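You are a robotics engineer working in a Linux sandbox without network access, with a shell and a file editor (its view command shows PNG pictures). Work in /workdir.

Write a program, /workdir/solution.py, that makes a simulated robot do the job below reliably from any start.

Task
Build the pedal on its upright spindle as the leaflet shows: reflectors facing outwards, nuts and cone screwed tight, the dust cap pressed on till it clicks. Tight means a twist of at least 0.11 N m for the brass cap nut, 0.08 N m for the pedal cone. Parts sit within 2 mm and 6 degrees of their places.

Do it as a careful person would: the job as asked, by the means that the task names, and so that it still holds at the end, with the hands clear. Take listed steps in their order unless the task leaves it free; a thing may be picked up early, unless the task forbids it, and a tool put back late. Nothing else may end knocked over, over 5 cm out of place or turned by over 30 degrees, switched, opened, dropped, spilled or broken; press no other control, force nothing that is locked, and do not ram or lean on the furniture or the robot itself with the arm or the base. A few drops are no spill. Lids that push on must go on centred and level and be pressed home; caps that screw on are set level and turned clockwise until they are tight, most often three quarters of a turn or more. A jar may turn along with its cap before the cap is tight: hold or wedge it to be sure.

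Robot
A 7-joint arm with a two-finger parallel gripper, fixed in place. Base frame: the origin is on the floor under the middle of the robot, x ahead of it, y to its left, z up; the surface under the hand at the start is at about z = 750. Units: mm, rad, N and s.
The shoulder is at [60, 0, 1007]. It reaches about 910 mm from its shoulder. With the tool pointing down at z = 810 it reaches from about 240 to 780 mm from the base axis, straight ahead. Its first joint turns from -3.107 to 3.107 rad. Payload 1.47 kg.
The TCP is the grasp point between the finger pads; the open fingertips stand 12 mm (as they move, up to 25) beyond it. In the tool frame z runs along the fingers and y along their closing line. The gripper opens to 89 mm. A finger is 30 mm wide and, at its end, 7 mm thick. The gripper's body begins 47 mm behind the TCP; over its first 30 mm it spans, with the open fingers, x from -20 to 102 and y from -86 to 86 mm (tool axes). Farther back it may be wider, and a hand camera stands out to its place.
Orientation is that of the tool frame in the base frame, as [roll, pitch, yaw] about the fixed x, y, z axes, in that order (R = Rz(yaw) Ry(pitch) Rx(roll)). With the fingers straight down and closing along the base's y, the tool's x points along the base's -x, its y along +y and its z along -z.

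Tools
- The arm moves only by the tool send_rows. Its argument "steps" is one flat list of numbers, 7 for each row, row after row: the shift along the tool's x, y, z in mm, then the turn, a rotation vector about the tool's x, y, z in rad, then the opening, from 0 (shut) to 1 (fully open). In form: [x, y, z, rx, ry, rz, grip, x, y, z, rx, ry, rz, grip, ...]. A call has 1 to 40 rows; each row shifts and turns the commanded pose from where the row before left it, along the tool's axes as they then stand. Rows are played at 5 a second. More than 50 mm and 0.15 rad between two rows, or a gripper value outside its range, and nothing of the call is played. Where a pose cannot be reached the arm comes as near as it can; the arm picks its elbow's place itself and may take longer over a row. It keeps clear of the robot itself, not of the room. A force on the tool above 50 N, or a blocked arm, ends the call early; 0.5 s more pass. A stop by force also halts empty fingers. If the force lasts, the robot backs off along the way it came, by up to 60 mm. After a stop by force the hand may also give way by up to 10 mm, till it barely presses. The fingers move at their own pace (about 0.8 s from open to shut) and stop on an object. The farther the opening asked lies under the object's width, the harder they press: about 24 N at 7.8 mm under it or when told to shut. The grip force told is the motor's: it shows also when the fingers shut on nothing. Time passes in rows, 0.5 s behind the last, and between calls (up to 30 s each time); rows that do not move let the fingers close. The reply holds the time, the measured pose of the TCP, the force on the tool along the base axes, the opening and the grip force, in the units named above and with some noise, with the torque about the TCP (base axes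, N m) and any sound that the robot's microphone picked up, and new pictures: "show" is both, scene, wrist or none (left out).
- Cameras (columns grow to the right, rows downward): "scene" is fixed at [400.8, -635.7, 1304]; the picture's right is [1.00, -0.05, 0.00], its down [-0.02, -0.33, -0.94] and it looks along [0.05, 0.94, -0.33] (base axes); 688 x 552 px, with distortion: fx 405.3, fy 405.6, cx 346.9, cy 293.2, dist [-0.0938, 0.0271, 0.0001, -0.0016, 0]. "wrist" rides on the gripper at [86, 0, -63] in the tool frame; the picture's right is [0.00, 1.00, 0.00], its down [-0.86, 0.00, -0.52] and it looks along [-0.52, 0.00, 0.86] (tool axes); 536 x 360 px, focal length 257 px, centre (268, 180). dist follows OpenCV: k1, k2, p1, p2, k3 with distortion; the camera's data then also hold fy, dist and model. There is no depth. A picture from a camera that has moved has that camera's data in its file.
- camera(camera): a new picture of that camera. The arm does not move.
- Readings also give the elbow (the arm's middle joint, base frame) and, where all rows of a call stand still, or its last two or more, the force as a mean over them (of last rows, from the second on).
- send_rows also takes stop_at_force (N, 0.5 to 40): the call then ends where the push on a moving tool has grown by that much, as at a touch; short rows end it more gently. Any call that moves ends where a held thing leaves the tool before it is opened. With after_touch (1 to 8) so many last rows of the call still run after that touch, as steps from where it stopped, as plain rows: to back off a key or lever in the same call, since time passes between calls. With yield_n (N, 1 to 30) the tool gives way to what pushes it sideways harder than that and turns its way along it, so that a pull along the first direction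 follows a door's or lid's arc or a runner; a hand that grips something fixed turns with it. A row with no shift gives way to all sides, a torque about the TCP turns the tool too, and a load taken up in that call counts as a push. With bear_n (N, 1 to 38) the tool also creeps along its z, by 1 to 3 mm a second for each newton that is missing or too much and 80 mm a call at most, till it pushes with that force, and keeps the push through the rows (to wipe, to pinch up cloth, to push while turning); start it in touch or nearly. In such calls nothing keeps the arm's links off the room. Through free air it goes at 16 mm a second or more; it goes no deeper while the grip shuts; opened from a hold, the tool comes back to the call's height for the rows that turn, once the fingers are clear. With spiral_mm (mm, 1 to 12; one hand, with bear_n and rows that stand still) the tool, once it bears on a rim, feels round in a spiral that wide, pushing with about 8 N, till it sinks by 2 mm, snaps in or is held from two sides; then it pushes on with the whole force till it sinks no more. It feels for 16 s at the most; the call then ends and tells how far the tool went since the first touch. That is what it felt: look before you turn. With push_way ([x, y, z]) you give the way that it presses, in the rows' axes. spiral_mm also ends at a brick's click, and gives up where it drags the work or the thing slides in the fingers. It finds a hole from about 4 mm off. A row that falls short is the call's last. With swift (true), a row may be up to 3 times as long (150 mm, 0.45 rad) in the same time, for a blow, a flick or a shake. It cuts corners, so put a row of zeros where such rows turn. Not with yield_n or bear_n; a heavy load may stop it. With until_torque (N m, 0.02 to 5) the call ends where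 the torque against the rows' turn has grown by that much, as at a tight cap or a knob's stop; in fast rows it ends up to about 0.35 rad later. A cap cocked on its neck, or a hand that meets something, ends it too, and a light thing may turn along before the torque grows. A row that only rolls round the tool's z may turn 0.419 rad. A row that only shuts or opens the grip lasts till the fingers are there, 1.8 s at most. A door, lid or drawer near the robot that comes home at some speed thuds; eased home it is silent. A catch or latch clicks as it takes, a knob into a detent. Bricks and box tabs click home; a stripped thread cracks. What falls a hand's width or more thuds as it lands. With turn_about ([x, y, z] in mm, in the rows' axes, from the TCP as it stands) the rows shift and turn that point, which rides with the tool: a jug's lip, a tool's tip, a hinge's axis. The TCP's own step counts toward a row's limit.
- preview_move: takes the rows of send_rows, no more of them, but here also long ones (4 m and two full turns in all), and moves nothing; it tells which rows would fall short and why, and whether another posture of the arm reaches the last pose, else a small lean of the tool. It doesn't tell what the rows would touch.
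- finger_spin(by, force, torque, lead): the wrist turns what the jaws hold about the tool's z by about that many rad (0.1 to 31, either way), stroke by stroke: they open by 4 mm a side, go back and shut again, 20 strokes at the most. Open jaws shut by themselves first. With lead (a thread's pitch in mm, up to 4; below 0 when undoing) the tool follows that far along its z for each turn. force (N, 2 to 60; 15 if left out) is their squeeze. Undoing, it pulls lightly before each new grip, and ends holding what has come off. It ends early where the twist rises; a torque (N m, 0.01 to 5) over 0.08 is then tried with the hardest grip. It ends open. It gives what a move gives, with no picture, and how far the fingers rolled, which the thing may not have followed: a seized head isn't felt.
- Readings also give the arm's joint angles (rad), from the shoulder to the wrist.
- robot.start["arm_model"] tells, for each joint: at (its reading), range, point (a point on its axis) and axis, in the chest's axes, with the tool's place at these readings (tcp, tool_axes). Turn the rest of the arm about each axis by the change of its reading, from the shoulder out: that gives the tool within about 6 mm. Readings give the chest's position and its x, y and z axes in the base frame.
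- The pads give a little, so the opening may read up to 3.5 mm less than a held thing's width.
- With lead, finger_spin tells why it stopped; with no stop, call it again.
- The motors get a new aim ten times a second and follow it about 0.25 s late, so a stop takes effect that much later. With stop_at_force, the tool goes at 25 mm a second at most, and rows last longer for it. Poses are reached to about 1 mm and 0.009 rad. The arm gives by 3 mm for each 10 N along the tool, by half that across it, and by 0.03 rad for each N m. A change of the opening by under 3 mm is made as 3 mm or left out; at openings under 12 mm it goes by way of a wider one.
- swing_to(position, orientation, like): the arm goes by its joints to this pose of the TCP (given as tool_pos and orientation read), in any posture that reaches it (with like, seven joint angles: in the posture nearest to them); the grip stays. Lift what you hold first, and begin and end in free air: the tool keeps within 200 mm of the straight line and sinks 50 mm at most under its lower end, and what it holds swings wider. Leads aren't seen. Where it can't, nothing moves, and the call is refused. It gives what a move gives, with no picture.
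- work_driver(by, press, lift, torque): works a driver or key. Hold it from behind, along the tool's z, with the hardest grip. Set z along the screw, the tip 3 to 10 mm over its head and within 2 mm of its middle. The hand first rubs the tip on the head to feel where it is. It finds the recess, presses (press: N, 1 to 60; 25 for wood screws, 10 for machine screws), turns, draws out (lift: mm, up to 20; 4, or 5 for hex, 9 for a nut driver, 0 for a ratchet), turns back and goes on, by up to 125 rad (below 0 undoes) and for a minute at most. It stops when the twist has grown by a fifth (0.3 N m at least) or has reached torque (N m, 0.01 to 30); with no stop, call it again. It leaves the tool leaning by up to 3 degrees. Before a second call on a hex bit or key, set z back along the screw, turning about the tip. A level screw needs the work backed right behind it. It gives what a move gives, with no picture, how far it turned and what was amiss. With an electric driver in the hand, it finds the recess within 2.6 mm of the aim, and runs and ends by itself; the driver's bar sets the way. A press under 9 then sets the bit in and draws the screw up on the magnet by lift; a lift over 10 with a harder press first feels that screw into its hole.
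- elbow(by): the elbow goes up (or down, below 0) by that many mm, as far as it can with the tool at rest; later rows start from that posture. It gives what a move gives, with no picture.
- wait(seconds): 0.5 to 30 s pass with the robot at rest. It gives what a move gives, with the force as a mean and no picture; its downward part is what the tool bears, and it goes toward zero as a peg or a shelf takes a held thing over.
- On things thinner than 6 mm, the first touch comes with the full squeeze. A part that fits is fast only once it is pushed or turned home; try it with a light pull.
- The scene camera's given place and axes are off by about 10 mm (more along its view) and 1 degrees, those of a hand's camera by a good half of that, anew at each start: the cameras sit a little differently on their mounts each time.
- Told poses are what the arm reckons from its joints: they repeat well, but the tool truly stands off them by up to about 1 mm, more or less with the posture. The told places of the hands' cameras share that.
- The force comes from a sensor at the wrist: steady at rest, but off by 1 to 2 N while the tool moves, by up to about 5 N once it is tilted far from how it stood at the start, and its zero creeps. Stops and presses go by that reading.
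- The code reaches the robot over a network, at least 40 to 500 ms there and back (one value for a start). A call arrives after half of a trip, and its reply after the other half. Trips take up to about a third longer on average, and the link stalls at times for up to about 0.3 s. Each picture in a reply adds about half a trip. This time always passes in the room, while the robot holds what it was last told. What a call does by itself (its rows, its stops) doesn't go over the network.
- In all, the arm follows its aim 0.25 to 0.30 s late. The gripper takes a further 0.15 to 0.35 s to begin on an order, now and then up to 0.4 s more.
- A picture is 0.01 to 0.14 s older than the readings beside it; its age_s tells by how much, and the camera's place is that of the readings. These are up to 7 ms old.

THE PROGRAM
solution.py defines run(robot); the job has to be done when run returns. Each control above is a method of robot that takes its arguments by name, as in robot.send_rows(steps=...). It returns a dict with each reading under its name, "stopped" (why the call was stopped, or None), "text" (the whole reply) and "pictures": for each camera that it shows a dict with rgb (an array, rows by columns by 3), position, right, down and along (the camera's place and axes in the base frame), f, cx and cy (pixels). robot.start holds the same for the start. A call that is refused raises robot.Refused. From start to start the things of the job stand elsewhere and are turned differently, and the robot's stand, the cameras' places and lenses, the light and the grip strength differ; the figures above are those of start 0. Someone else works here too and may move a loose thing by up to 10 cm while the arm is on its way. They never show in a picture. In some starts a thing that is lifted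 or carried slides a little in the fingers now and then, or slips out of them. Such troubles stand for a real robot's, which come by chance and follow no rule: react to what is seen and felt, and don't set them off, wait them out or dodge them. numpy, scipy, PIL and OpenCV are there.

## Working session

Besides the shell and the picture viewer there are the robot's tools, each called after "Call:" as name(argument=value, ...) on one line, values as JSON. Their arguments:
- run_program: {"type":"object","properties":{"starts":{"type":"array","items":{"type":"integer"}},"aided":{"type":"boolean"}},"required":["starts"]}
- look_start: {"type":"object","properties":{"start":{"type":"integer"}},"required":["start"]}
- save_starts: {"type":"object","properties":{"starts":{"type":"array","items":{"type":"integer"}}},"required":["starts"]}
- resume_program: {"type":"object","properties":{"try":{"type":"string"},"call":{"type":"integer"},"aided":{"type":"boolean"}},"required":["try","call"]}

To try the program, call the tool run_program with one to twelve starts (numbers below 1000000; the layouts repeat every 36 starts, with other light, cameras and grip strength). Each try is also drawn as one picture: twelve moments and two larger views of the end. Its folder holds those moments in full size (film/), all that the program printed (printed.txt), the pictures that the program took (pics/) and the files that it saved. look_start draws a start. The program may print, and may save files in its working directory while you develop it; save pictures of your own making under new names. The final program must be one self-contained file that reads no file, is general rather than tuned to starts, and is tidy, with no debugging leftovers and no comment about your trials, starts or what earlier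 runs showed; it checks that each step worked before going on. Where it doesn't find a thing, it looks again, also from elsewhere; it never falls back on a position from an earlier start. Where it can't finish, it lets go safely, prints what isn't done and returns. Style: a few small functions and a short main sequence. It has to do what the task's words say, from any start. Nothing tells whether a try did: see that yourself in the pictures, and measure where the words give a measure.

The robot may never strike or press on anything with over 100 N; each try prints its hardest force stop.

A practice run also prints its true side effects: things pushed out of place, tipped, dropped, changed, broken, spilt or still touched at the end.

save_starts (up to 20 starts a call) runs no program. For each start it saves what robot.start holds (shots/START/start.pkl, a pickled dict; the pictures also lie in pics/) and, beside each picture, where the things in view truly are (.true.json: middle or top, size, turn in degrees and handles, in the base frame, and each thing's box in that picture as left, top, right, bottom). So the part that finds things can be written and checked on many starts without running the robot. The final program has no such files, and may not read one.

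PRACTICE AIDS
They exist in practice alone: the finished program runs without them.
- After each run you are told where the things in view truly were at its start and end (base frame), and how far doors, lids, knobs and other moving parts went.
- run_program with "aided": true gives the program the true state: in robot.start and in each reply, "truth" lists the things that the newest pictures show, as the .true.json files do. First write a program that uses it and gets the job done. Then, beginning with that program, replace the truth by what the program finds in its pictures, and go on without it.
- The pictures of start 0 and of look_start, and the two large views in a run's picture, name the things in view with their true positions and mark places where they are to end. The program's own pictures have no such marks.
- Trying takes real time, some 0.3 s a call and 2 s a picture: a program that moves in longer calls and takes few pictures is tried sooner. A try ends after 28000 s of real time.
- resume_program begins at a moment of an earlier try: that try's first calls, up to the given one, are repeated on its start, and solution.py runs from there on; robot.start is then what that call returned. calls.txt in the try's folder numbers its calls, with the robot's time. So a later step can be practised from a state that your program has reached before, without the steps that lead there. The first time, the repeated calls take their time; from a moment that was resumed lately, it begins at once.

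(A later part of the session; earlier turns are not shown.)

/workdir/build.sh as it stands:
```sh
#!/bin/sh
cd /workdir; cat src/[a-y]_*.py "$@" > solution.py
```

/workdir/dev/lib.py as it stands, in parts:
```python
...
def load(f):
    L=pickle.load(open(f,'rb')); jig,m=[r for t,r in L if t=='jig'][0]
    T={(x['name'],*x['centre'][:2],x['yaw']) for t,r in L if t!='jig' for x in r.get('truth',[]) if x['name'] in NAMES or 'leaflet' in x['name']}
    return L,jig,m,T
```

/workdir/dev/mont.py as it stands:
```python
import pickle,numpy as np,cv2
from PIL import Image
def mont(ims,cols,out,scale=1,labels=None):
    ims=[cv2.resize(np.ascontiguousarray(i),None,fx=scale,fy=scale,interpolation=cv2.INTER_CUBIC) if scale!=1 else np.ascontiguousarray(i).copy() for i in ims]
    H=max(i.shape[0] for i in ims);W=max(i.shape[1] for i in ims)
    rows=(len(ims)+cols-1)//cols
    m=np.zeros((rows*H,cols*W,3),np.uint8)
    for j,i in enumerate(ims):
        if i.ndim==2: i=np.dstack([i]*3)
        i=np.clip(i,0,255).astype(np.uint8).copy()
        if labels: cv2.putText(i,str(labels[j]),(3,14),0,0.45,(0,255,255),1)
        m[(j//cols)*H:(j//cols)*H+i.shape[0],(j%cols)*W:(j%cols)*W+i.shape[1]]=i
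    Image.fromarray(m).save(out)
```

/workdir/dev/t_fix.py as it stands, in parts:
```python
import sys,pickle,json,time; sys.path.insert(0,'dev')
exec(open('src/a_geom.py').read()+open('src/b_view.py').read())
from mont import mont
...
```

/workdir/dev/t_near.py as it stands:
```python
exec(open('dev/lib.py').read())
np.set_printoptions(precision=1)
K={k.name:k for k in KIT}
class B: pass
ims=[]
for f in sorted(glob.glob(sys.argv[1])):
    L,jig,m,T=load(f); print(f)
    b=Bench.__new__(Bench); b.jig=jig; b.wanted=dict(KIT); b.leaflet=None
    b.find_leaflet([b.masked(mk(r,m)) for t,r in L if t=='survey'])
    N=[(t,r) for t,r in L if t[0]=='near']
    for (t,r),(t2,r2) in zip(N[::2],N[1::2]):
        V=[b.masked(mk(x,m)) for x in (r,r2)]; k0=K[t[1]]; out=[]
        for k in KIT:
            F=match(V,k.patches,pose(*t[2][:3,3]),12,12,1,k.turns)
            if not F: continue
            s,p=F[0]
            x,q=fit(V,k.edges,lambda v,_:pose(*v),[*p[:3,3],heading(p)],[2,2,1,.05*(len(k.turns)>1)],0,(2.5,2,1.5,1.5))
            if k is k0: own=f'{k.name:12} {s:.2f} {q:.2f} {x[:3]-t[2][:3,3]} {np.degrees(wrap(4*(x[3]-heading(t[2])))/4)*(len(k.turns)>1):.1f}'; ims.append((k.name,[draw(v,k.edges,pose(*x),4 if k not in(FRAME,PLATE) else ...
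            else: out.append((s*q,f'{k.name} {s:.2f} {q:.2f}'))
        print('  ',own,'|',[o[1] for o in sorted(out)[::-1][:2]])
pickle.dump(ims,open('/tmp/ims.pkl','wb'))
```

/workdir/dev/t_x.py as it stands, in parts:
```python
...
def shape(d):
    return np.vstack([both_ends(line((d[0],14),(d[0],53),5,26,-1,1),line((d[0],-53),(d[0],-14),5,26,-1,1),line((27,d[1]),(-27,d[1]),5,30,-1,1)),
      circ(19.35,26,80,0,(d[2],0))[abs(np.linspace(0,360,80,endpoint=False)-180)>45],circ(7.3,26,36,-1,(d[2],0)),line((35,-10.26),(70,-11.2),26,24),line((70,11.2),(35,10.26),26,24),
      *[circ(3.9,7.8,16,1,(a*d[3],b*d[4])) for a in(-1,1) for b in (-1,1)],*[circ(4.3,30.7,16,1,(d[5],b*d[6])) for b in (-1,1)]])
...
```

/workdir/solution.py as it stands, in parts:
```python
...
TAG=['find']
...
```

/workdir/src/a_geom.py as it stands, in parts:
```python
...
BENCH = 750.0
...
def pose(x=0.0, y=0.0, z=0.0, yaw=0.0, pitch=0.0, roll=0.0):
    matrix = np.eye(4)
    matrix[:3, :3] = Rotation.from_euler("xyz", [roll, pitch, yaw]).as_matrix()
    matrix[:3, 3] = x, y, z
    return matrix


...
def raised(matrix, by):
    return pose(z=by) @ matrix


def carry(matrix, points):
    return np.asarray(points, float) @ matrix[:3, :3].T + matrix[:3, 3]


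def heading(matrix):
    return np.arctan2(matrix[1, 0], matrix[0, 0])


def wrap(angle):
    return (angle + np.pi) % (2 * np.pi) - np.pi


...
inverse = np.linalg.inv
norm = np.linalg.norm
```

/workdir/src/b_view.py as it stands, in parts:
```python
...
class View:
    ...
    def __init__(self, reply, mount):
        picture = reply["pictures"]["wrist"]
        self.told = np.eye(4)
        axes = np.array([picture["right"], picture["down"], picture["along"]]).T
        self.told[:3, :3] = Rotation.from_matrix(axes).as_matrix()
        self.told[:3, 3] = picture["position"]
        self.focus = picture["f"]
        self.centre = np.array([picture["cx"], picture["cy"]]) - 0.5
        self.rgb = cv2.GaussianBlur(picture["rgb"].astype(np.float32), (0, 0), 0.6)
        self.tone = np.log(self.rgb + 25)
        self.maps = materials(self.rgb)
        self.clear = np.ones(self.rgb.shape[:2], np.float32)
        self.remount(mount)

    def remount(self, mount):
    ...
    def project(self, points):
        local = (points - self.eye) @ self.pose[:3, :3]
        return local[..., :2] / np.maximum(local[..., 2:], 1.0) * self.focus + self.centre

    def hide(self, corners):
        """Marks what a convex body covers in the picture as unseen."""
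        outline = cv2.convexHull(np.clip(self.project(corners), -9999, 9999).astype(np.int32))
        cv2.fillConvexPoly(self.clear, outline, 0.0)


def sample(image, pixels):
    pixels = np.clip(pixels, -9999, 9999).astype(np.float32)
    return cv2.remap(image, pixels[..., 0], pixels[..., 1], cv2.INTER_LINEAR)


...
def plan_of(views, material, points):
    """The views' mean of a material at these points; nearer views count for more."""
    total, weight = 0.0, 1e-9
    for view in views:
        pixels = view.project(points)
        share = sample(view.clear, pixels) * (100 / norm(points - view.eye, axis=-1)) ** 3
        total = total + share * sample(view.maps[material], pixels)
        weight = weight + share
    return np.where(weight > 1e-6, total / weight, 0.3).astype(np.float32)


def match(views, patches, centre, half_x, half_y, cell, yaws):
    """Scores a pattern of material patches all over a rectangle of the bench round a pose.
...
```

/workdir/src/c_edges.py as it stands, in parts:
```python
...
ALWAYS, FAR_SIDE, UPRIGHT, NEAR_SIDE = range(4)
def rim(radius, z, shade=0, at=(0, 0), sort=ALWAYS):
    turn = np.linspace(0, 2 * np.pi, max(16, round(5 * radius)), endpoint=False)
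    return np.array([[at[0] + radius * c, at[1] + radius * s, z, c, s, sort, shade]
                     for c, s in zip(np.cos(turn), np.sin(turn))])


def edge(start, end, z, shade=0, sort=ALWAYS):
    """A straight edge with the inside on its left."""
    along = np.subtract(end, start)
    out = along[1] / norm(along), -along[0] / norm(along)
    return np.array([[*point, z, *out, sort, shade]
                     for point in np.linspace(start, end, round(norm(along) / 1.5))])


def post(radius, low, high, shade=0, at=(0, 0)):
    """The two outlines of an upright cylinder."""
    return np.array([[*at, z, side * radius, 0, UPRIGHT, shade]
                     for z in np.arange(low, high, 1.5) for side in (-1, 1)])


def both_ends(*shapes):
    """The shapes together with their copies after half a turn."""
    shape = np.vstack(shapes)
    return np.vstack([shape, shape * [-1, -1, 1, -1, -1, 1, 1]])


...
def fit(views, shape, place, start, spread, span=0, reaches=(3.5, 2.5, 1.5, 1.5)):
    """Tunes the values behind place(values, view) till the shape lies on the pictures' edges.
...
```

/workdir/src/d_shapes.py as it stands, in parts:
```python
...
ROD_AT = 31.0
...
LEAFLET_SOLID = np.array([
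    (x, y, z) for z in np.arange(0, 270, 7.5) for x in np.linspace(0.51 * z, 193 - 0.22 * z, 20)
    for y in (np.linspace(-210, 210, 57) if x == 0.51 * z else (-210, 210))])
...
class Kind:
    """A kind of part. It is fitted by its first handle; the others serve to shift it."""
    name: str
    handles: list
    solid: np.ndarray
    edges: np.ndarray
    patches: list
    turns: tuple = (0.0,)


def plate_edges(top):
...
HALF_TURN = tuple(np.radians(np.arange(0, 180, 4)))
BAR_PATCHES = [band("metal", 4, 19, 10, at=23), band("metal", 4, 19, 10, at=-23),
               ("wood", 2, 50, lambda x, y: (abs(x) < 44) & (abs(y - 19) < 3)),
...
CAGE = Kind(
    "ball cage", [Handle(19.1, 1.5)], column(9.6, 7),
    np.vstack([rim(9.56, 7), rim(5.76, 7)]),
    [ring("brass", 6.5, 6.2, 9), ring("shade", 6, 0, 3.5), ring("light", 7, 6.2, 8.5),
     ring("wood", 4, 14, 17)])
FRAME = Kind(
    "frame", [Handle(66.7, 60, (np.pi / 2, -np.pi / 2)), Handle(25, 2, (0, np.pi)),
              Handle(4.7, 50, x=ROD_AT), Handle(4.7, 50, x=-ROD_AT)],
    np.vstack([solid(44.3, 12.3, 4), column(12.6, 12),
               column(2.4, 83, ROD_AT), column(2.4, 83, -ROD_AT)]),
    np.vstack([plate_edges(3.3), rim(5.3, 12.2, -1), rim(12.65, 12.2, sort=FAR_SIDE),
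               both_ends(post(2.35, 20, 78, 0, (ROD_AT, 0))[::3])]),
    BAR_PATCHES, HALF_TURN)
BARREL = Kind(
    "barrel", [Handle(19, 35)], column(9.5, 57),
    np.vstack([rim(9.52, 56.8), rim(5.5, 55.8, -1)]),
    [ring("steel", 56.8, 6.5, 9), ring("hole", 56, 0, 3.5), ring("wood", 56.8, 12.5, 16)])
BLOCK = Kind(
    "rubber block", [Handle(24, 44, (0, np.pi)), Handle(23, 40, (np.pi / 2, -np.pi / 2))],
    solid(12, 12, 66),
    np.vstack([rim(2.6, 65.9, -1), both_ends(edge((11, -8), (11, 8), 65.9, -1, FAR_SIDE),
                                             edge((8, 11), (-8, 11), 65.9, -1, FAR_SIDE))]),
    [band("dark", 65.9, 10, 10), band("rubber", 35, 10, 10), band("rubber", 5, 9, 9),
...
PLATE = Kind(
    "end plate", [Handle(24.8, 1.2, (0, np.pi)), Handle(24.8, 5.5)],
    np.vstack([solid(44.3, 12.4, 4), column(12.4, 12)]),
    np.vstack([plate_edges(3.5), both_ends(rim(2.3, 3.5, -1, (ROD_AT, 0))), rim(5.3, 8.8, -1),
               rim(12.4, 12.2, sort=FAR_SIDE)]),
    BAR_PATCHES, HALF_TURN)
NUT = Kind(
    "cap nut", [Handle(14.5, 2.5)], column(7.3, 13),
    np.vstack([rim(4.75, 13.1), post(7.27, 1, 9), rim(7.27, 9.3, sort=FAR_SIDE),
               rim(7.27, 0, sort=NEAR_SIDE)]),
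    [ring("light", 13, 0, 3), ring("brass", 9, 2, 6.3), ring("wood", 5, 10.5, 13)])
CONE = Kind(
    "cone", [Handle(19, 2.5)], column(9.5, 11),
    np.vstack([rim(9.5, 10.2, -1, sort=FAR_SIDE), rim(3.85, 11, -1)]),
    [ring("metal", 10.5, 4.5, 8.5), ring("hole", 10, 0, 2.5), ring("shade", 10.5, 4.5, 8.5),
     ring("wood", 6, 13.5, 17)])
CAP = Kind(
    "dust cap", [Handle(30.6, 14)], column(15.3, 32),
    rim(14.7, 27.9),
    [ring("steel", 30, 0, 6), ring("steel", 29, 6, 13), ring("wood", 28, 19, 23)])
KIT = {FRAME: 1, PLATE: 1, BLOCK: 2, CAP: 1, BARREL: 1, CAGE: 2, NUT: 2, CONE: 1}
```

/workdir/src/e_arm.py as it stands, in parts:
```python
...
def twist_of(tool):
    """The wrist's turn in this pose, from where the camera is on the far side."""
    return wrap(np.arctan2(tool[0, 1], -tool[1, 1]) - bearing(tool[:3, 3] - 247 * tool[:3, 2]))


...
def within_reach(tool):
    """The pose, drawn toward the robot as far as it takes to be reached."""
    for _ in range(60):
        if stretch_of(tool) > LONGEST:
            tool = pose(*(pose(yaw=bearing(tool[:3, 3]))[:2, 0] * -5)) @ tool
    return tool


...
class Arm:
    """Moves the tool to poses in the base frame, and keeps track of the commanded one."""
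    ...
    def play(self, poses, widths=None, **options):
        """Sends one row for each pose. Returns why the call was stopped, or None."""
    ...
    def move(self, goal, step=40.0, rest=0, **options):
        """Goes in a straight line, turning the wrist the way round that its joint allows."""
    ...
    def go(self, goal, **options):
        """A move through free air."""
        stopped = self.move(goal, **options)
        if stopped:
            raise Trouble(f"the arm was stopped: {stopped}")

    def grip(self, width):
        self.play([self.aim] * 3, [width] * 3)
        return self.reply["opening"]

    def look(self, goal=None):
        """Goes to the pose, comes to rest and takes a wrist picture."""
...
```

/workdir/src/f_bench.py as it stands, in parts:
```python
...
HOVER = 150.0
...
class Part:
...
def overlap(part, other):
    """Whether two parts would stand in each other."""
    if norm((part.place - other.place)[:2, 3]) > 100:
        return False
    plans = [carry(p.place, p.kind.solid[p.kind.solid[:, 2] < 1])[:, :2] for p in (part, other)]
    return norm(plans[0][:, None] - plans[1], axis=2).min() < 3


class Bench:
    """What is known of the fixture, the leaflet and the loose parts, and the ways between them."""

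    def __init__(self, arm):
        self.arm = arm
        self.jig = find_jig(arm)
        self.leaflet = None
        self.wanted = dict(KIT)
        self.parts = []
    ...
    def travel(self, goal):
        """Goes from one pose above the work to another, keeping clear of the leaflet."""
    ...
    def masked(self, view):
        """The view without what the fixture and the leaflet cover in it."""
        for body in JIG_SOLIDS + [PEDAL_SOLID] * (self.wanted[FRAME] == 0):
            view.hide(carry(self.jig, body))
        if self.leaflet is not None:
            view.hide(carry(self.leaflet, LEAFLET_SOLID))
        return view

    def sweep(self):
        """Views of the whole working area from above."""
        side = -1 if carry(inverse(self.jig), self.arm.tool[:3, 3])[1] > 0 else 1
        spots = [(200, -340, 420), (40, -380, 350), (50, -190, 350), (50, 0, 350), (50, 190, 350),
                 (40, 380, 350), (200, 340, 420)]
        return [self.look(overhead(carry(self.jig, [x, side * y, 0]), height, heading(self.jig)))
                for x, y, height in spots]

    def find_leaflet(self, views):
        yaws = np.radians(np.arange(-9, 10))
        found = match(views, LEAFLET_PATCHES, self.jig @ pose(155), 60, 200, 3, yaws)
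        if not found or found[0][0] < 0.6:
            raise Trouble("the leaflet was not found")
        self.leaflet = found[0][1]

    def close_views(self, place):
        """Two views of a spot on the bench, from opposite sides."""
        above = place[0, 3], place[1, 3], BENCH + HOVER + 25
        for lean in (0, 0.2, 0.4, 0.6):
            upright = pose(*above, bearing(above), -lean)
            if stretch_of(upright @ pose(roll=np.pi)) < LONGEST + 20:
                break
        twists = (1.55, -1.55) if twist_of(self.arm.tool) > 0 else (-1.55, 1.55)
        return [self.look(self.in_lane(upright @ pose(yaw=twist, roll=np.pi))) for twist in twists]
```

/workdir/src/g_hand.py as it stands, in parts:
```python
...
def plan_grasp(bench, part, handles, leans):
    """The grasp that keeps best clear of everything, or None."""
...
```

View /workdir/pics/a.png

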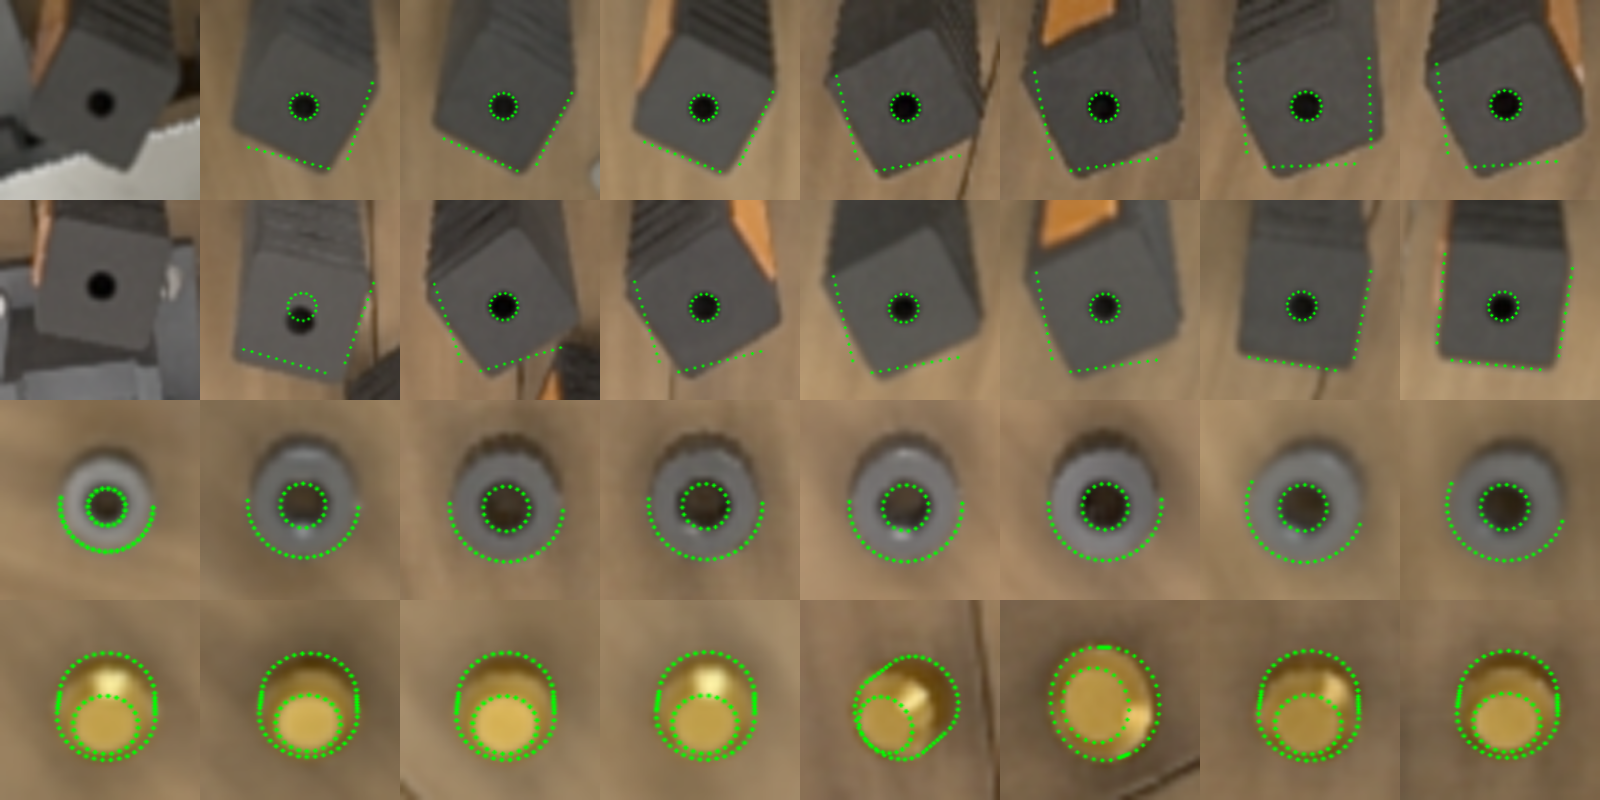

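```bash
cd /workdir && python3 - <<'E'
s=open('src/b_view.py').read()
s=s.replace('''        self.clear = np.ones(self.rgb.shape[:2], np.float32)
''','''        self.clear = np.ones(self.rgb.shape[:2], np.float32)
        self.bare = self.clear.copy()
''')
a=s.index('    def hide('); b=s.index('def sample')
s=s[:a]+'''    def hide(self, body, behind=False):
        """Marks what a convex body covers as unseen, or as no bare bench if it stands behind."""
        hull = cv2.convexHull(np.clip(self.project(body), -9999, 9999).astype(np.int32))
        for mask in (self.bare,) if behind else (self.bare, self.clear):
            cv2.fillConvexPoly(mask, hull, 0.0)


'''+s[b:]
s=s.replace("share = sample(view.clear, pixels) * (100","share = sample(view.bare, pixels) * (100")
open('src/b_view.py','w').write(s)

s=open('src/d_shapes.py').read()
s=s.replace("    turns: tuple = (0.0,)\n","    turns: tuple = (0.0,)\n    lacks: np.ndarray = None\n")
s=s.replace('''BAR_PATCHES = [''','''ROD_EDGES = both_ends(post(2.35, 25, 78, 0, (ROD_AT, 0))[::3])
BAR_PATCHES = [''')
s=s.replace('''rim(12.65, 12.2, sort=FAR_SIDE),
               both_ends(post(2.35, 20, 78, 0, (ROD_AT, 0))[::3])]),''','''rim(12.65, 12.2, sort=FAR_SIDE), ROD_EDGES]),''')
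s=s.replace('''               rim(12.4, 12.2, sort=FAR_SIDE)]),
    BAR_PATCHES, HALF_TURN)''','''               rim(12.4, 12.2, sort=FAR_SIDE)]),
    BAR_PATCHES, HALF_TURN, ROD_EDGES)''')
s=s.replace("rim(9.5, 10.2, -1, sort=FAR_SIDE), rim(3.85, 11, -1)","rim(9.3, 10.2, sort=FAR_SIDE), rim(3.85, 10.2, -1), rim(9.3, 0, -1, sort=NEAR_SIDE)")
s=s.replace("rim(5.5, 55.8, -1)","rim(5.5, 55.3, -1)")
s=s.replace("edge((11, -8), (11, 8), 65.9, -1, FAR_SIDE)","edge((11, -8), (11, 8), 65.9)").replace("edge((8, 11), (-8, 11), 65.9, -1, FAR_SIDE)","edge((8, 11), (-8, 11), 65.9)")
open('src/d_shapes.py','w').write(s)

s=open('src/f_bench.py').read()
s=s.replace("view.hide(carry(self.jig, body))","view.hide(carry(self.jig, body), behind=True)").replace("view.hide(carry(self.leaflet, LEAFLET_SOLID))","view.hide(carry(self.leaflet, LEAFLET_SOLID), behind=True)")
s=s.replace('"""Two views of a spot on the bench, from opposite sides."""','"""Three views of a spot on the bench, from all round."""')
s=s.replace("twists = (1.55, -1.55) if twist_of(self.arm.tool) > 0 else (-1.55, 1.55)","twists = (2.1, 0, -2.1) if twist_of(self.arm.tool) > 0 else (-2.1, 0, 2.1)")
s=s.replace('''class Bench:''','''def refine(views, kind, rough):
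    """A part's pose by its edges, and the share of them that agree."""
    best = None, -1.0
    for turn in np.radians((-30, -15, 0, 15, 30, 45)) if kind is BLOCK else (0,):
        values, share = fit(views, kind.edges, lambda v, _: pose(*v),
                            [*rough[:3, 3], heading(rough) + turn],
                            [2, 2, 1, 0.2 * (len(kind.turns) > 1)], 3, (2.5, 2, 1.5, 1.5))
        if share > best[1]:
            best = pose(*values[:2], BENCH, values[3]), share
    return best


def agreement(views, shape, place):
    return fit(views, shape, lambda *_: place, [0], [0], 0, (1.5,))[1]


def facing_reflector(views, place):
    """A block's pose, turned so that its x points out of the reflector; None if that is unseen."""
    face = np.array([[(11.5, y, z) for y in (-4, 0, 4) for z in range(16, 52, 4)]])
    sides = [place @ pose(yaw=quarter * np.pi / 2) for quarter in range(4)]
    orange = [max([sample(view.maps["orange"], view.project(carry(side, face))).mean()
                   for view in views if carry(inverse(side), view.eye)[0] > 20], default=0)
              for side in sides]
    return sides[np.argmax(orange)] if max(orange) > 0.25 else None


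def identify(views, place):
    """The part that close views show at about this place, or None."""
    best, best_merit = None, 0.4
    for kind in KIT:
        for score, rough in match(views, kind.patches, pose(*place[:3, 3]), 16, 16, 1, kind.turns)[:1]:
            if score > 0.7:
                found, share = refine(views, kind, rough)
                if kind.lacks is not None:
                    share *= 1 - agreement(views, kind.lacks, found)
                if score * share > best_merit:
                    best, best_merit = Part(kind, found), score * share
    return best


class Bench:''')
s+='''
    def missing(self, kind):
        return self.wanted[kind] - sum(part.kind is kind for part in self.parts)

    def survey(self):
        """Finds the loose parts that are not, or no longer, where they were known to be."""
        views = self.sweep()
        if self.leaflet is None:
            self.find_leaflet(views)
            views = [self.masked(view) for view in views]
        spots = [(score, Part(kind, place)) for kind in KIT if self.wanted[kind]
                 for score, place in match(views, kind.patches, self.jig @ pose(45), 235, 540, 2,
                                           kind.turns)[:self.wanted[kind] + 4] if score > 0.6]
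        self.parts = [part for part in self.parts if any(
            spot.kind is part.kind and norm((spot.place - part.place)[:2, 3]) < 8 for _, spot in spots)]
        for _, spot in sorted(spots, key=lambda item: -item[0]):
            if self.missing(spot.kind) > 0 and not any(overlap(spot, part) for part in self.parts):
                part = identify(self.close_views(spot.place), spot.place)
                if part and not any(overlap(part, other) for other in self.parts):
                    self.parts.append(part)

    def inspect(self, part):
        """Measures a part from close by. Returns False, and forgets it, if it is not there."""
        views = self.close_views(part.place)
        seen = identify(views, part.place)
        if not seen or seen.kind is not part.kind:
            self.parts.remove(part)
            return False
        part.place = seen.place
        if part.kind is BLOCK:
            part.place = facing_reflector(views, part.place)
        return True
'''
open('src/f_bench.py','w').write(s)
s=open('dev/t_near.py').read()
a=s.index('        for k in KIT:'); b=s.index('pickle.dump')
s=s[:a]+'''        t0=time.time(); p=identify(V,t[2]); t0=time.time()-t0
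        if p is None or p.kind is not k0: print('BAD',k0.name,p and p.kind.name); continue
        if k0 in(FRAME,PLATE): print(k0.name,agreement(V,ROD_EDGES,p.place),refine(V,FRAME,p.place)[1],refine(V,PLATE,p.place)[1],t0)
        if k0 is BLOCK:
            q=facing_reflector(V,p.place); print('block',refine(V,BLOCK,p.place)[1],(p.place-t[2])[:2,3],np.degrees(wrap(4*(heading(p.place)-heading(t[2])))/4).round(1),None if q is None else np.degrees(wrap(heading(q)-heading(t[2]))).round(),t0)
        if k0 is CONE: print('cone',refine(V,CONE,p.place)[1])
'''+s[b:]
open('dev/t_near.py','w').write(s)
E
python3 dev/t_near.py 'runs/016*/log.pkl'
```

```text
runs/016_start146/log.pkl
cone 0.8692307692307693
end plate 0.041666666666666664 0.6015424164524421 0.9353932584269663 0.8838441371917725
block 0.8333333333333334 [0.9 0.2] 0.1 None 0.9278748035430908
block 0.85 [0.1 0.3] -0.0 None 0.9943900108337402
frame 0.71875 0.8608247422680413 0.7640449438202247 0.8877122402191162
runs/016_start159/log.pkl
end plate 0.03125 0.5979381443298969 0.9297752808988764 0.9002079963684082
cone 0.8538461538461538
frame 0.7916666666666666 0.8435897435897436 0.8286516853932584 0.8995451927185059
block 0.95 [-1.   0.6] 0.5 1.0 0.9115653038024902
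block 0.8916666666666667 [-0.8  0.6] -0.2 -0.0 0.9763679504394531
runs/016_start161/log.pkl
cone 0.8923076923076924
end plate 0.020833333333333332 0.6103896103896104 0.9772727272727273 0.8800516128540039
frame 0.6458333333333334 0.7712082262210797 0.7323943661971831 0.8833234310150146
block 0.8666666666666667 [2.  0.3] -0.1 None 0.8860335350036621
block 0.9 [1.6 1.1] -0.2 -0.0 0.9426748752593994
runs/016_start179/log.pkl
end plate 0.052083333333333336 0.6030927835051546 0.8370786516853933 0.8219611644744873
cone 0.9307692307692308
block 0.8583333333333333 [-0.5  0.4] 0.6 1.0 0.8835935592651367
block 0.925 [-0.5  0.5] 0.5 None 0.929551362991333
frame 0.7083333333333334 0.8871794871794871 0.7865168539325843 0.8475415706634521
```

```bash
cd /workdir && cat >> src/g_hand.py <<'E'


def take(bench, part, grasp):
    """Grips a part and lifts it. Returns its pose in the tool's frame."""
    arm = bench.arm
    arm.width = grasp.opening
    bench.travel(within_reach(raised(grasp.tool, HOVER)))
    arm.go(raised(grasp.tool, 90))
    arm.go(raised(grasp.tool, 4), stop_at_force=6)
    arm.settle(grasp.tool)
    before = arm.look()
    opening = arm.grip(max(grasp.handle.width - 10, 0))
    hold = inverse(arm.tool) @ part.place
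    after = arm.look()
    DBG(part, grasp, before, after, hold, opening)
    hold[1, 3] = 0
    arm.go(raised(arm.aim, 90))
    arm.go(within_reach(raised(arm.aim, HOVER - 90)))
    bench.parts.remove(part)
    return hold
E
python3 - <<'E'
s=open('/workdir/src/e_arm.py').read()
s=s.replace('''    def grip(self, width):
        self.play([self.aim] * 3, [width] * 3)
''','''    def settle(self, goal):
        """Comes straight down on a pose, and tries again till the tool is truly there."""
        offset = np.zeros(3)
        for _ in range(4):
            self.go(pose(*offset) @ goal, rest=1)
            error = (goal - self.tool)[:3, 3]
            if norm(error[:2]) < 0.3:
                break
            offset[:2] = np.clip(offset[:2] + 0.7 * error[:2], -0.8, 0.8)
            self.go(pose(*offset) @ raised(goal, 4))

    def grip(self, width):
        self.play([self.aim] * 4, [width] * 4)
''')
open('/workdir/src/e_arm.py','w').write(s)
E
cat > dev/trace.py <<'E'

import pickle,sys,time
np.set_printoptions(precision=2,suppress=True,linewidth=170)
LOG=[]; TAG=['find']; TR=open('trace.txt','w'); N=[0]; JIG=[np.eye(4)]
NAMES={'pedal ball cage':CAGE,'pedal frame':FRAME,'pedal barrel':BARREL,'rubber pedal block':BLOCK,'pedal end plate':PLATE,'brass cap nut':NUT,'pedal cone':CONE,'pedal dust cap':CAP}
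K={k.name:k for k in KIT}
KNOWN=('clock','tool_pos','orientation','contact_force','ft_torque','opening','gripper_force','joint angles','elbow:','chest','joints allow')
def say(*a): print(f'#{N[0]}',*a); print(f'#{N[0]}',*a,file=TR,flush=True)
class Tracer:
    def __init__(s,robot): s._r=robot; s.start=robot.start; s.Refused=robot.Refused
    def __getattr__(s,name):
        def call(**k):
            r=getattr(s._r,name)(**k); N[0]+=1
            T=inverse(JIG[0])@pose(*r['tool_pos'],*r['orientation'][::-1])
            o={a:b for a,b in k.items() if a not in('steps','position','orientation','like')}
            extra=' | '.join(l for l in r['text'].split('\n') if l and not l.startswith(KNOWN))
            print(N[0],name[:5],len(k.get('steps',[]))//7,o or '',f"t{r['clock']}",T[:3,3].round(1),f'y{heading(T):.2f}','F',(JIG[0][:3,:3].T@r['contact_force']).round(1),'Tz',r['ft_torque'][2],'w',r['opening'],r['gripper_force'],extra,file=TR,flush=True)
            if r.get('pictures'): LOG.append((TAG[0],dict(r,n=N[0])))
            return r
        return call
def state(b,**more):
    s=dict(jig=b.jig,leaflet=b.leaflet,mount=b.arm.mount,parts=[(p.kind.name,p.place) for p in b.parts],wanted={k.name:n for k,n in b.wanted.items()},width=b.arm.width,aim=b.arm.aim,**more)
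    pickle.dump(s,open(f'state{N[0]}.pkl','wb')); say('state saved')
def restore(robot,blob,n):
    import base64
    s=pickle.loads(base64.b64decode(blob)); N[0]=n
    b=Bench.__new__(Bench); b.arm=Arm(robot); b.arm.mount=s['mount']; b.arm.width=s['width']; b.arm.aim=s['aim']; b.jig=JIG[0]=s['jig']; b.leaflet=s['leaflet']
    b.parts=[Part(K[n],p) for n,p in s['parts']]; b.wanted={K[n]:c for n,c in s['wanted'].items()}
    LOG.append(('jig',(b.jig,b.arm.mount)))
    return b,s
def dump(): pickle.dump(LOG,open('log.pkl','wb'))
E
cat > dev/res.sh <<'E'
#!/bin/sh
# res.sh RUN N runfile
cd /workdir; python3 -c "
import base64;print('\nBLOB=%r;NCALL=$2'%base64.b64encode(open('runs/$1/state$2.pkl','rb').read()))" > /tmp/blob.py
./build.sh dev/trace.py /tmp/blob.py $3
E
chmod +x dev/res.sh
cat > dev/run_x.py <<'E'

def run(robot):
    robot=Tracer(robot)
    try:
        b=Bench(Arm(robot)); JIG[0]=b.jig; LOG.append(('jig',(b.jig,b.arm.mount)))
        TAG[0]='survey'; b.survey()
        for p in b.parts: say(p.kind.name,p.place[:2,3],np.degrees(heading(p.place)).round())
        state(b)
    finally: dump()
E
./build.sh dev/trace.py dev/run_x.py
```

```text
(no output)
```

Call:
run_program(starts=[6])

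```text
start 6: the program ran to its end; ended at 317 s after 144 calls; force stops 0; side effects: none; picture: runs/017_start6/film.png
truly, at the start (base frame, mm): pedal ball cage middle [359.0, -194.0, 753.0], turned 31.0 degrees; pedal frame middle [353.0, -97.0, 791.0], turned -105.0 degrees; pedal barrel middle [502.0, 226.0, 778.0], turned 173.0 degrees; rubber pedal block middle [494.0, 81.0, 783.0], turned -115.0 degrees; rubber pedal block middle [519.0, 20.0, 783.0], turned -88.0 degrees; pedal end plate middle [436.0, 13.0, 756.0], turned 156.0 degrees; pedal ball cage middle [370.0, -293.0, 753.0], turned 7.0 degrees; brass cap nut middle [462.0, -424.0, 756.0], turned -76.0 degrees; brass cap nut middle [460.0, 124.0, 756.0], turned 80.0 degrees; pedal cone middle [559.0, -113.0, 755.0], turned -148.0 degrees; pedal dust cap middle [337.0, -416.0, 766.0], turned -27.0 degrees; pedal leaflet middle [694.0, -80.0, 883.0], turned -90.0 degrees
truly, at the end (base frame, mm): pedal ball cage middle [359.0, -194.0, 753.0], turned 31.0 degrees; pedal frame middle [353.0, -97.0, 791.0], turned -105.0 degrees; pedal barrel middle [502.0, 226.0, 778.0], turned 173.0 degrees; rubber pedal block middle [494.0, 81.0, 783.0], turned -115.0 degrees; rubber pedal block middle [519.0, 20.0, 783.0], turned -88.0 degrees; pedal end plate middle [436.0, 13.0, 756.0], turned 156.0 degrees; pedal ball cage middle [370.0, -293.0, 753.0], turned 7.0 degrees; brass cap nut middle [462.0, -424.0, 756.0], turned -76.0 degrees; brass cap nut middle [460.0, 124.0, 756.0], turned 80.0 degrees; pedal cone middle [559.0, -113.0, 755.0], turned -148.0 degrees; pedal dust cap middle [337.0, -416.0, 766.0], turned -27.0 degrees; pedal leaflet middle [694.0, -80.0, 883.0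], turned -90.0 degrees
truly, parts that move: light switch rocker turns from -7 (shut) to 7 (open) degrees: 7 at the start, 7 to 7 on the way, 7 at the end
#144 dust cap [ 337.52 -415.2 ] 0.0
#144 cap nut [460.24 124.38] 0.0
#144 ball cage [ 370.43 -292.12] 0.0
#144 cap nut [ 462.47 -422.97] 0.0
#144 barrel [502.27 226.93] 0.0
#144 ball cage [ 359.37 -193.22] 0.0
#144 frame [353.65 -96.64] 75.0
#144 end plate [436.36  13.47] 157.0
#144 cone [ 559.36 -112.28] 0.0
#144 rubber block [494.99  81.81] 65.0
#144 rubber block [519.55  20.86] 92.0
#144 state saved
```

```bash
cd /workdir && cat > dev/exp.py <<'E'

def DBG(part,grasp,before,after,hold,opening):
    x,q=fit([before],part.kind.edges,lambda v,_:pose(*v),[*part.place[:3,3],heading(part.place)],[2,2,0,.05*(len(part.kind.turns)>1)])
    d=inverse(before.tool)[:3,:3]@(x[:3]-part.place[:3,3])
    say('took',part.kind.name,'hold',hold[:3,3],'opening',opening,'grasp view says',d,round(q,2))
def get(b,kind):
    part=[p for p in b.parts if p.kind is kind][0]
    TAG[0]='inspect'; assert b.inspect(part)
    g=plan_grasp(b,part,kind.handles[:1],[0])
    if len(kind.turns)==1: part.place=pose(*part.place[:3,3],heading(g.tool))
    TAG[0]='take '+kind.name
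    hold=take(b,part,g); b.wanted[kind]-=1
    hold[:3,:3]=hold[:3,:3] if kind is FRAME else np.round(hold[:3,:3])
    return hold
def foot(b,hold): return (inverse(b.jig)@b.arm.tool@hold)[:3,3]+[0,0,b.jig[2,3]-BENCH]
def approach(b,hold,target,entry,turns=(0,np.pi)):
    arm=b.arm; TAG[0]='place'
    goal=min((target@pose(yaw=t)@inverse(hold) for t in turns),key=lambda g:abs(twist_of(g)))
    z=target[2,3]-BENCH
    b.travel(raised(goal,HOVER-z)); arm.look()
    arm.go(raised(goal,entry-z+6)); arm.settle(raised(goal,entry-z+2)); arm.look()
    return goal
def insert(b,hold,target,entry,turns=(0,np.pi),deep=3):
    arm=b.arm
    goal=approach(b,hold,target,entry,turns)
    for k in range(3):
        st=arm.move(raised(goal,-deep),stop_at_force=5)
        say('down',st,foot(b,hold),arm.reply['contact_force'])
        if (arm.tool-goal)[2,3]<3: break
        arm.look()
        arm.play([arm.aim]*4,bear_n=8,spiral_mm=3); say('spiral',foot(b,hold),arm.reply['text'].split('\n')[9:-2])
        goal[:2,3]=arm.tool[:2,3]
    arm.look()
def release(b,w=8):
    arm=b.arm
    arm.grip(arm.reply['opening']+w)
    arm.go(raised(arm.aim,BENCH+HOVER+25-arm.aim[2,3])); TAG[0]='after'; arm.look()
def seat(b,y,z,yaw=np.pi/2): return pose(*b.jig[:2,3],BENCH,heading(b.jig))@pose(0,y,z,yaw)
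E
cat > dev/run_x.py <<'E'

def run(robot):
    robot=Tracer(robot); b,s=restore(robot,BLOB,NCALL); arm=b.arm
    try:
        h=get(b,CAGE); insert(b,h,seat(b,0,66),133,deep=0); release(b)
        h=get(b,FRAME); insert(b,h,seat(b,0,37.5),133); release(b)
        TAG[0]='frame'; V=b.close_views(b.jig)
        x,q=fit(V,FRAME.edges,lambda v,_:pose(*v),[*seat(b,0,37.5)[:3,3],heading(b.jig)+np.pi/2],[1,1,2,.05],2); say('frame',(inverse(seat(b,0,0))@pose(*x))[:3,3],x[3]-heading(b.jig)-np.pi/2,q)
        fr=pose(*x[:2],BENCH,x[3])
        h=get(b,BARREL); insert(b,h,seat(b,0,49.7),133); release(b)
        for t in (0,np.pi):
            h=get(b,BLOCK); insert(b,h,fr@pose(yaw=t)@pose(ROD_AT,0,41),120.5,(0,)); release(b)
        state(b,fr=fr)
        h=get(b,PLATE); insert(b,h,fr@pose(0,0,107),133); release(b)
        TAG[0]='plate'; b.close_views(b.jig)
        state(b,fr=fr)
    finally: dump()
E
cat dev/exp.py dev/run_x.py > /tmp/r.py; dev/res.sh 017_start6 144 /tmp/r.py; tail -2 runs/017_start6/calls.txt | cut -c1-200
```

```text
143 315.1 s send_rows
144 316.5 s send_rows
```

Call:
resume_program(try="017_start6", call=144)

```text
start 6: the program crashed; ended at 441 s after 63 calls; force stops 0; side effects: none; picture: runs/018_start6/film.png
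truly, at the start (base frame, mm): pedal ball cage middle [359.0, -194.0, 753.0], turned 31.0 degrees; pedal frame middle [353.0, -97.0, 791.0], turned -105.0 degrees; pedal barrel middle [502.0, 226.0, 778.0], turned 173.0 degrees; rubber pedal block middle [494.0, 81.0, 783.0], turned -115.0 degrees; rubber pedal block middle [519.0, 20.0, 783.0], turned -88.0 degrees; pedal end plate middle [436.0, 13.0, 756.0], turned 156.0 degrees; pedal ball cage middle [370.0, -293.0, 753.0], turned 7.0 degrees; brass cap nut middle [462.0, -424.0, 756.0], turned -76.0 degrees; brass cap nut middle [460.0, 124.0, 756.0], turned 80.0 degrees; pedal cone middle [559.0, -113.0, 755.0], turned -148.0 degrees; pedal dust cap middle [337.0, -416.0, 766.0], turned -27.0 degrees; pedal leaflet middle [694.0, -80.0, 883.0], turned -90.0 degrees
truly, at the end (base frame, mm): pedal ball cage middle [359.0, -194.0, 753.0], turned 31.0 degrees; pedal frame middle [408.0, -132.0, 767.0], turned -96.0 degrees; pedal barrel middle [502.0, 226.0, 778.0], turned 173.0 degrees; rubber pedal block middle [494.0, 81.0, 783.0], turned -115.0 degrees; rubber pedal block middle [519.0, 20.0, 783.0], turned -88.0 degrees; pedal end plate middle [436.0, 13.0, 756.0], turned 156.0 degrees; pedal ball cage middle [440.0, -80.0, 787.0], turned -56.0 degrees; brass cap nut middle [462.0, -424.0, 756.0], turned -76.0 degrees; brass cap nut middle [460.0, 124.0, 756.0], turned 80.0 degrees; pedal cone middle [559.0, -113.0, 755.0], turned -148.0 degrees; pedal dust cap middle [337.0, -416.0, 766.0], turned -27.0 degrees; pedal leaflet middle [694.0, -80.0, 883.0], turned -90.0 degrees
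truly, parts that move: light switch rocker turns from -7 (shut) to 7 (open) degrees: 7 at the start, 7 to 7 on the way, 7 at the end
#161 took ball cage hold [ 0.03  0.3  26.7 ] opening 18.9 grasp view says [ 0.96  0.13 -0.  ] 0.96
#172 down stopped in row 1: the force on the tool changed by as much as was asked; the commanded pose now lies on the row's line, as far along as the tool got [  0.55   0.14 120.5 ] [0.2, 0.6, 0.3]
#174 spiral [-0.82 -0.44 60.4 ] ['elbow: [96.9, -4.0, 1302.1]', "joints allow a turn about the tool's z of: [1.571, -4.363]", 'the tool went since the first touch: [-1.5, -0.3, -60.0]', 'chest position: [-0.0, 0.1, 1006.8]']
#175 down None [-0.92 -0.64 65.7 ] [0.6, 0.4, 0.1]
#205 took frame hold [-0.82  0.02 83.5 ] opening 66.7 grasp view says [0.2  0.06 0.  ] 0.85
Traceback (most recent call last):
  File "solution.py", line 939, in run
    h=get(b,FRAME); insert(b,h,seat(b,0,37.5),133); release(b)
  File "solution.py", line 907, in get
    hold=take(b,part,g); b.wanted[kind]-=1
  File "solution.py", line 860, in take
    arm.go(within_reach(raised(arm.aim, HOVER - 90)))
    ~~~~~~^^^^^^^^^^^^^^^^^^^^^^^^^^^^^^^^^^^^^^^^^^^
  File "solution.py", line 552, in go
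    raise Trouble(f"the arm was stopped: {stopped}")
<run_path>.Trouble: the arm was stopped: stopped in row 2: the held thing left the tool; the commanded pose is now the measured one
```

```bash
cd /workdir && sed -n '8,200p' runs/018_start6/trace.txt | cut -c1-260; python3 - <<'E'
exec(open('dev/lib.py').read())
L=pickle.load(open('runs/018_start6/log.pkl','rb'))
P=[(t,r) for t,r in L if t not in('jig','inspect')]
mont([r['pictures']['wrist']['rgb'][130:,118:418] for t,r in P],5,'pics/a.png',1.2,[f"{r['n']} {t}" for t,r in P])
E
```

```text
152 send_ 15  t334.8 [ -71.3 -212.4  176. ] y1.34 F [0.2 0.4 0.1] Tz 0.0 w 88.8 0.0 
153 send_ 2 {'show': 'wrist'} t336.2 [ -71.3 -212.4  176.1] y1.34 F [0.3 0.4 0.1] Tz 0.0 w 88.8 0.1 mean force: [0.31, 0.37, 0.09]
154 send_ 15  t341.4 [ -71.4 -212.1  177.2] y-0.79 F [0.4 0.4 0.2] Tz -0.01 w 33.5 0.0 
155 send_ 1  t342.6 [ -71.5 -212.2  177.2] y-0.79 F [0.3 0.5 0.2] Tz 0.0 w 33.5 0.1 
156 send_ 2  t343.9 [ -71.4 -212.1  117.8] y-0.80 F [0.3 0.3 0.1] Tz 0.0 w 33.5 0.0 
157 send_ 3 {'stop_at_force': 6} t348.3 [ -70.7 -212.2   31.7] y-0.80 F [0.2 0.4 0.4] Tz 0.0 w 33.5 0.1 
158 send_ 2  t349.7 [ -71.  -212.2   27.5] y-0.80 F [0.4 0.4 0.1] Tz 0.0 w 33.5 0.0 
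159 send_ 2 {'show': 'wrist'} t351.1 [ -70.9 -212.2   27.7] y-0.80 F [0.4 0.5 0.2] Tz -0.01 w 33.5 0.0 mean force: [0.41, 0.52, 0.17]
160 send_ 4  t353.4 [ -71.  -212.2   27.6] y-0.80 F [0.5 0.6 0.2] Tz -0.01 w 18.9 25.1 mean force: [0.4, 0.54, 0.15]
161 send_ 2 {'show': 'wrist'} t354.8 [ -71.  -212.2   27.6] y-0.80 F [0.3 0.5 0.1] Tz 0.0 w 18.9 25.0 mean force: [0.38, 0.56, 0.12]
#161 took ball cage hold [ 0.03  0.3  26.7 ] opening 18.9 grasp view says [ 0.96  0.13 -0.  ] 0.96
162 send_ 3  t356.6 [ -71.7 -212.   117.4] y-0.80 F [0.2 0.6 0.1] Tz 0.0 w 18.9 24.7 
163 send_ 2  t358.0 [ -71.2 -212.   176.9] y-0.80 F [ 0.4  0.5 -0.1] Tz -0.01 w 18.9 25.1 
164 send_ 6  t360.2 [  0.3   0.1 178.1] y-1.57 F [0.3 0.6 0. ] Tz -0.01 w 18.9 24.8 
165 send_ 1  t361.3 [  0.   -0.3 177.9] y-1.57 F [0.1 0.4 0.2] Tz 0.0 w 18.9 24.9 
166 send_ 2 {'show': 'wrist'} t362.7 [  0.   -0.3 177.9] y-1.57 F [0.1 0.5 0.2] Tz 0.0 w 18.9 25.6 mean force: [0.18, 0.45, 0.25]
167 send_ 1  t364.1 [  0.1  -0.4 166.2] y-1.57 F [0.3 0.4 0. ] Tz 0.01 w 18.9 25.1 
168 send_ 2  t365.4 [  0.2  -0.6 163.5] y-1.57 F [0.2 0.4 0.2] Tz 0.0 w 18.9 24.3 
169 send_ 1  t366.6 [  0.3   0.3 166.6] y-1.57 F [ 0.1  0.5 -0.1] Tz 0.0 w 18.9 25.1 
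170 send_ 2  t368.0 [  0.1   0.2 162.5] y-1.57 F [0.3 0.3 0.1] Tz 0.0 w 18.9 25.4 
171 send_ 2 {'show': 'wrist'} t369.3 [  0.1   0.2 162.5] y-1.57 F [0.3 0.4 0.1] Tz 0.0 w 18.9 25.3 mean force: [0.31, 0.35, 0.06]
172 send_ 2 {'stop_at_force': 5} t371.4 [  0.5   0.1 148.1] y-1.57 F [0.2 0.6 0.3] Tz 0.0 w 18.9 24.9 stopped in row 1: the force on the tool changed by as much as was asked; the commanded pose now lies on the row's line, as far along as the tool got
#172 down stopped in row 1: the force on the tool changed by as much as was asked; the commanded pose now lies on the row's line, as far along as the tool got [  0.55   0.14 120.5 ] [0.2, 0.6, 0.3]
173 send_ 2 {'show': 'wrist'} t372.8 [  0.5   0.1 148.3] y-1.57 F [0.2 0.6 0.2] Tz 0.0 w 18.9 25.4 mean force: [0.16, 0.51, 0.27]
174 send_ 4 {'bear_n': 8, 'spiral_mm': 3} t379.8 [-0.8 -0.3 88. ] y-1.57 F [0.1 0.3 0.8] Tz -0.02 w 18.9 25.3 mean force: [-0.8, 0.36, 3.04] | the tool went since the first touch: [-1.5, -0.3, -60.0] | stopped in row 4: it sank and bears again, or is held from
#174 spiral [-0.82 -0.44 60.4 ] ['elbow: [96.9, -4.0, 1302.1]', "joints allow a turn about the tool's z of: [1.571, -4.363]", 'the tool went since the first touch: [-1.5, -0.3, -60.0]', 'chest position: [-0.0, 0.1, 1006.8]']
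175 send_ 1 {'stop_at_force': 5} t381.0 [-0.9 -0.5 93.3] y-1.57 F [0.6 0.4 0.1] Tz 0.0 w 18.9 25.2 
#175 down None [-0.92 -0.64 65.7 ] [0.6, 0.4, 0.1]
176 send_ 2 {'show': 'wrist'} t382.3 [-0.9 -0.6 93.2] y-1.57 F [0.5 0.4 0.2] Tz -0.01 w 18.9 24.8 mean force: [0.45, 0.37, 0.14]
177 send_ 4  t384.7 [-0.9 -0.6 93.3] y-1.57 F [0.4 0.3 0.2] Tz -0.01 w 26.7 0.0 mean force: [0.41, 0.4, 0.14]
178 send_ 3  t386.4 [ -0.7  -0.5 176.6] y-1.57 F [0.5 0.3 0. ] Tz -0.01 w 26.7 0.2 
179 send_ 2 {'show': 'wrist'} t387.8 [ -0.7  -0.5 176.3] y-1.57 F [0.4 0.5 0.1] Tz -0.01 w 26.7 0.0 mean force: [0.41, 0.43, 0.11]
180 send_ 6  t390.2 [-87.1 -16.6 175.8] y-2.43 F [0.4 0.7 0.2] Tz 0.0 w 26.7 0.0 
181 send_ 1  t391.4 [-86.9 -16.7 175.9] y-2.42 F [0.5 0.5 0.2] Tz -0.01 w 26.7 0.0 
182 send_ 2 {'show': 'wrist'} t392.7 [-86.9 -16.7 175.9] y-2.42 F [0.5 0.5 0.2] Tz 0.0 w 26.7 0.0 mean force: [0.49, 0.53, 0.21]
183 send_ 15  t396.9 [-86.8 -16.4 175.9] y-0.32 F [0.4 0.6 0. ] Tz 0.0 w 26.7 0.0 
184 send_ 1  t398.1 [-86.7 -16.6 175.9] y-0.32 F [0.5 0.5 0. ] Tz 0.0 w 26.7 0.0 
185 send_ 2 {'show': 'wrist'} t399.4 [-86.7 -16.6 175.9] y-0.32 F [0.3 0.5 0. ] Tz 0.0 w 26.7 0.0 
186 send_ 15  t403.6 [-86.8 -16.6 175.8] y1.78 F [0.2 0.4 0.2] Tz 0.01 w 26.7 0.0 
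187 swing 0  t405.4 [-86.8 -16.1 175.6] y1.78 F [0.2 0.4 0.3] Tz -0.01 w 26.7 0.1 
188 send_ 1  t406.5 [-87.4 -17.1 175.7] y1.78 F [0.3 0.4 0.3] Tz 0.0 w 26.7 0.0 
189 send_ 2 {'show': 'wrist'} t407.9 [-87.3 -17.1 175.8] y1.78 F [0.2 0.4 0.4] Tz 0.0 w 26.7 0.2 
190 send_ 15  t413.1 [-86.9 -17.2 230.4] y-0.27 F [0.  0.3 0.1] Tz 0.0 w 80.5 0.1 
191 swing 0  t414.7 [-86.9 -17.3 230.1] y-0.27 F [0.3 0.2 0.3] Tz -0.01 w 80.5 0.0 
192 send_ 1  t415.8 [-86.9 -17.3 230.4] y-0.27 F [0.4 0.3 0.2] Tz 0.0 w 80.5 0.0 
193 send_ 2  t417.4 [-86.9 -15.9 170. ] y-0.27 F [0.2 0.5 0.4] Tz 0.0 w 80.5 0.0 
194 send_ 3 {'stop_at_force': 6} t421.8 [-87.1 -16.4  84.6] y-0.27 F [0.3 0.3 0.1] Tz 0.0 w 80.5 0.0 
195 send_ 2  t423.1 [-87.1 -16.5  81. ] y-0.27 F [0.3 0.5 0.3] Tz 0.0 w 80.5 0.1 
196 send_ 1  t424.3 [-86.6 -16.6  84.4] y-0.27 F [0.1 0.3 0.1] Tz 0.01 w 80.5 0.0 
197 send_ 2  t425.7 [-86.4 -16.8  79.8] y-0.27 F [ 0.3  0.3 -0.2] Tz -0.01 w 80.5 0.1 
198 send_ 1  t426.8 [-86.6 -16.8  84.1] y-0.27 F [0.1 0.6 0. ] Tz 0.0 w 80.5 0.1 
199 send_ 2  t428.2 [-87.7 -17.5  80.8] y-0.27 F [0.3 0.4 0.1] Tz 0.0 w 80.5 0.0 
200 send_ 1  t429.4 [-87.1 -16.5  84.1] y-0.27 F [0.  0.3 0.1] Tz 0.0 w 80.5 0.1 
201 send_ 2  t430.7 [-86.9 -16.3  80.2] y-0.27 F [0.2 0.3 0.2] Tz 0.0 w 80.5 0.1 
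202 send_ 1  t431.9 [-86.2 -16.9  84.4] y-0.27 F [0.1 0.4 0. ] Tz 0.01 w 80.5 0.0 
203 send_ 2 {'show': 'wrist'} t433.3 [-86.2 -16.9  84.2] y-0.27 F [0.3 0.4 0.1] Tz -0.01 w 80.5 0.0 mean force: [0.25, 0.41, -0.02]
204 send_ 4  t436.1 [-86.1 -16.9  84.4] y-0.27 F [0.3 0.2 0.5] Tz 0.0 w 66.7 26.4 mean force: [0.26, 0.25, 0.26]
205 send_ 2 {'show': 'wrist'} t437.4 [-86.1 -16.9  84.4] y-0.27 F [ 0.3 -0.   0.5] Tz -0.01 w 66.7 26.3 mean force: [0.35, 0.09, 0.52]
#205 took frame hold [-0.82  0.02 83.5 ] opening 66.7 grasp view says [0.2  0.06 0.  ] 0.85
206 send_ 3  t439.2 [-86.7 -16.9 174.1] y-0.27 F [ 0.1  0.4 -0.9] Tz 0.0 w 66.7 26.5 
207 send_ 2  t440.7 [-86.6 -17.3 234.3] y-0.27 F [ 0.2  0.3 -0.1] Tz 0.0 w 56.4 0.1 heard: thud | stopped in row 2: the held thing left the tool; the commanded pose is now the measured one
```

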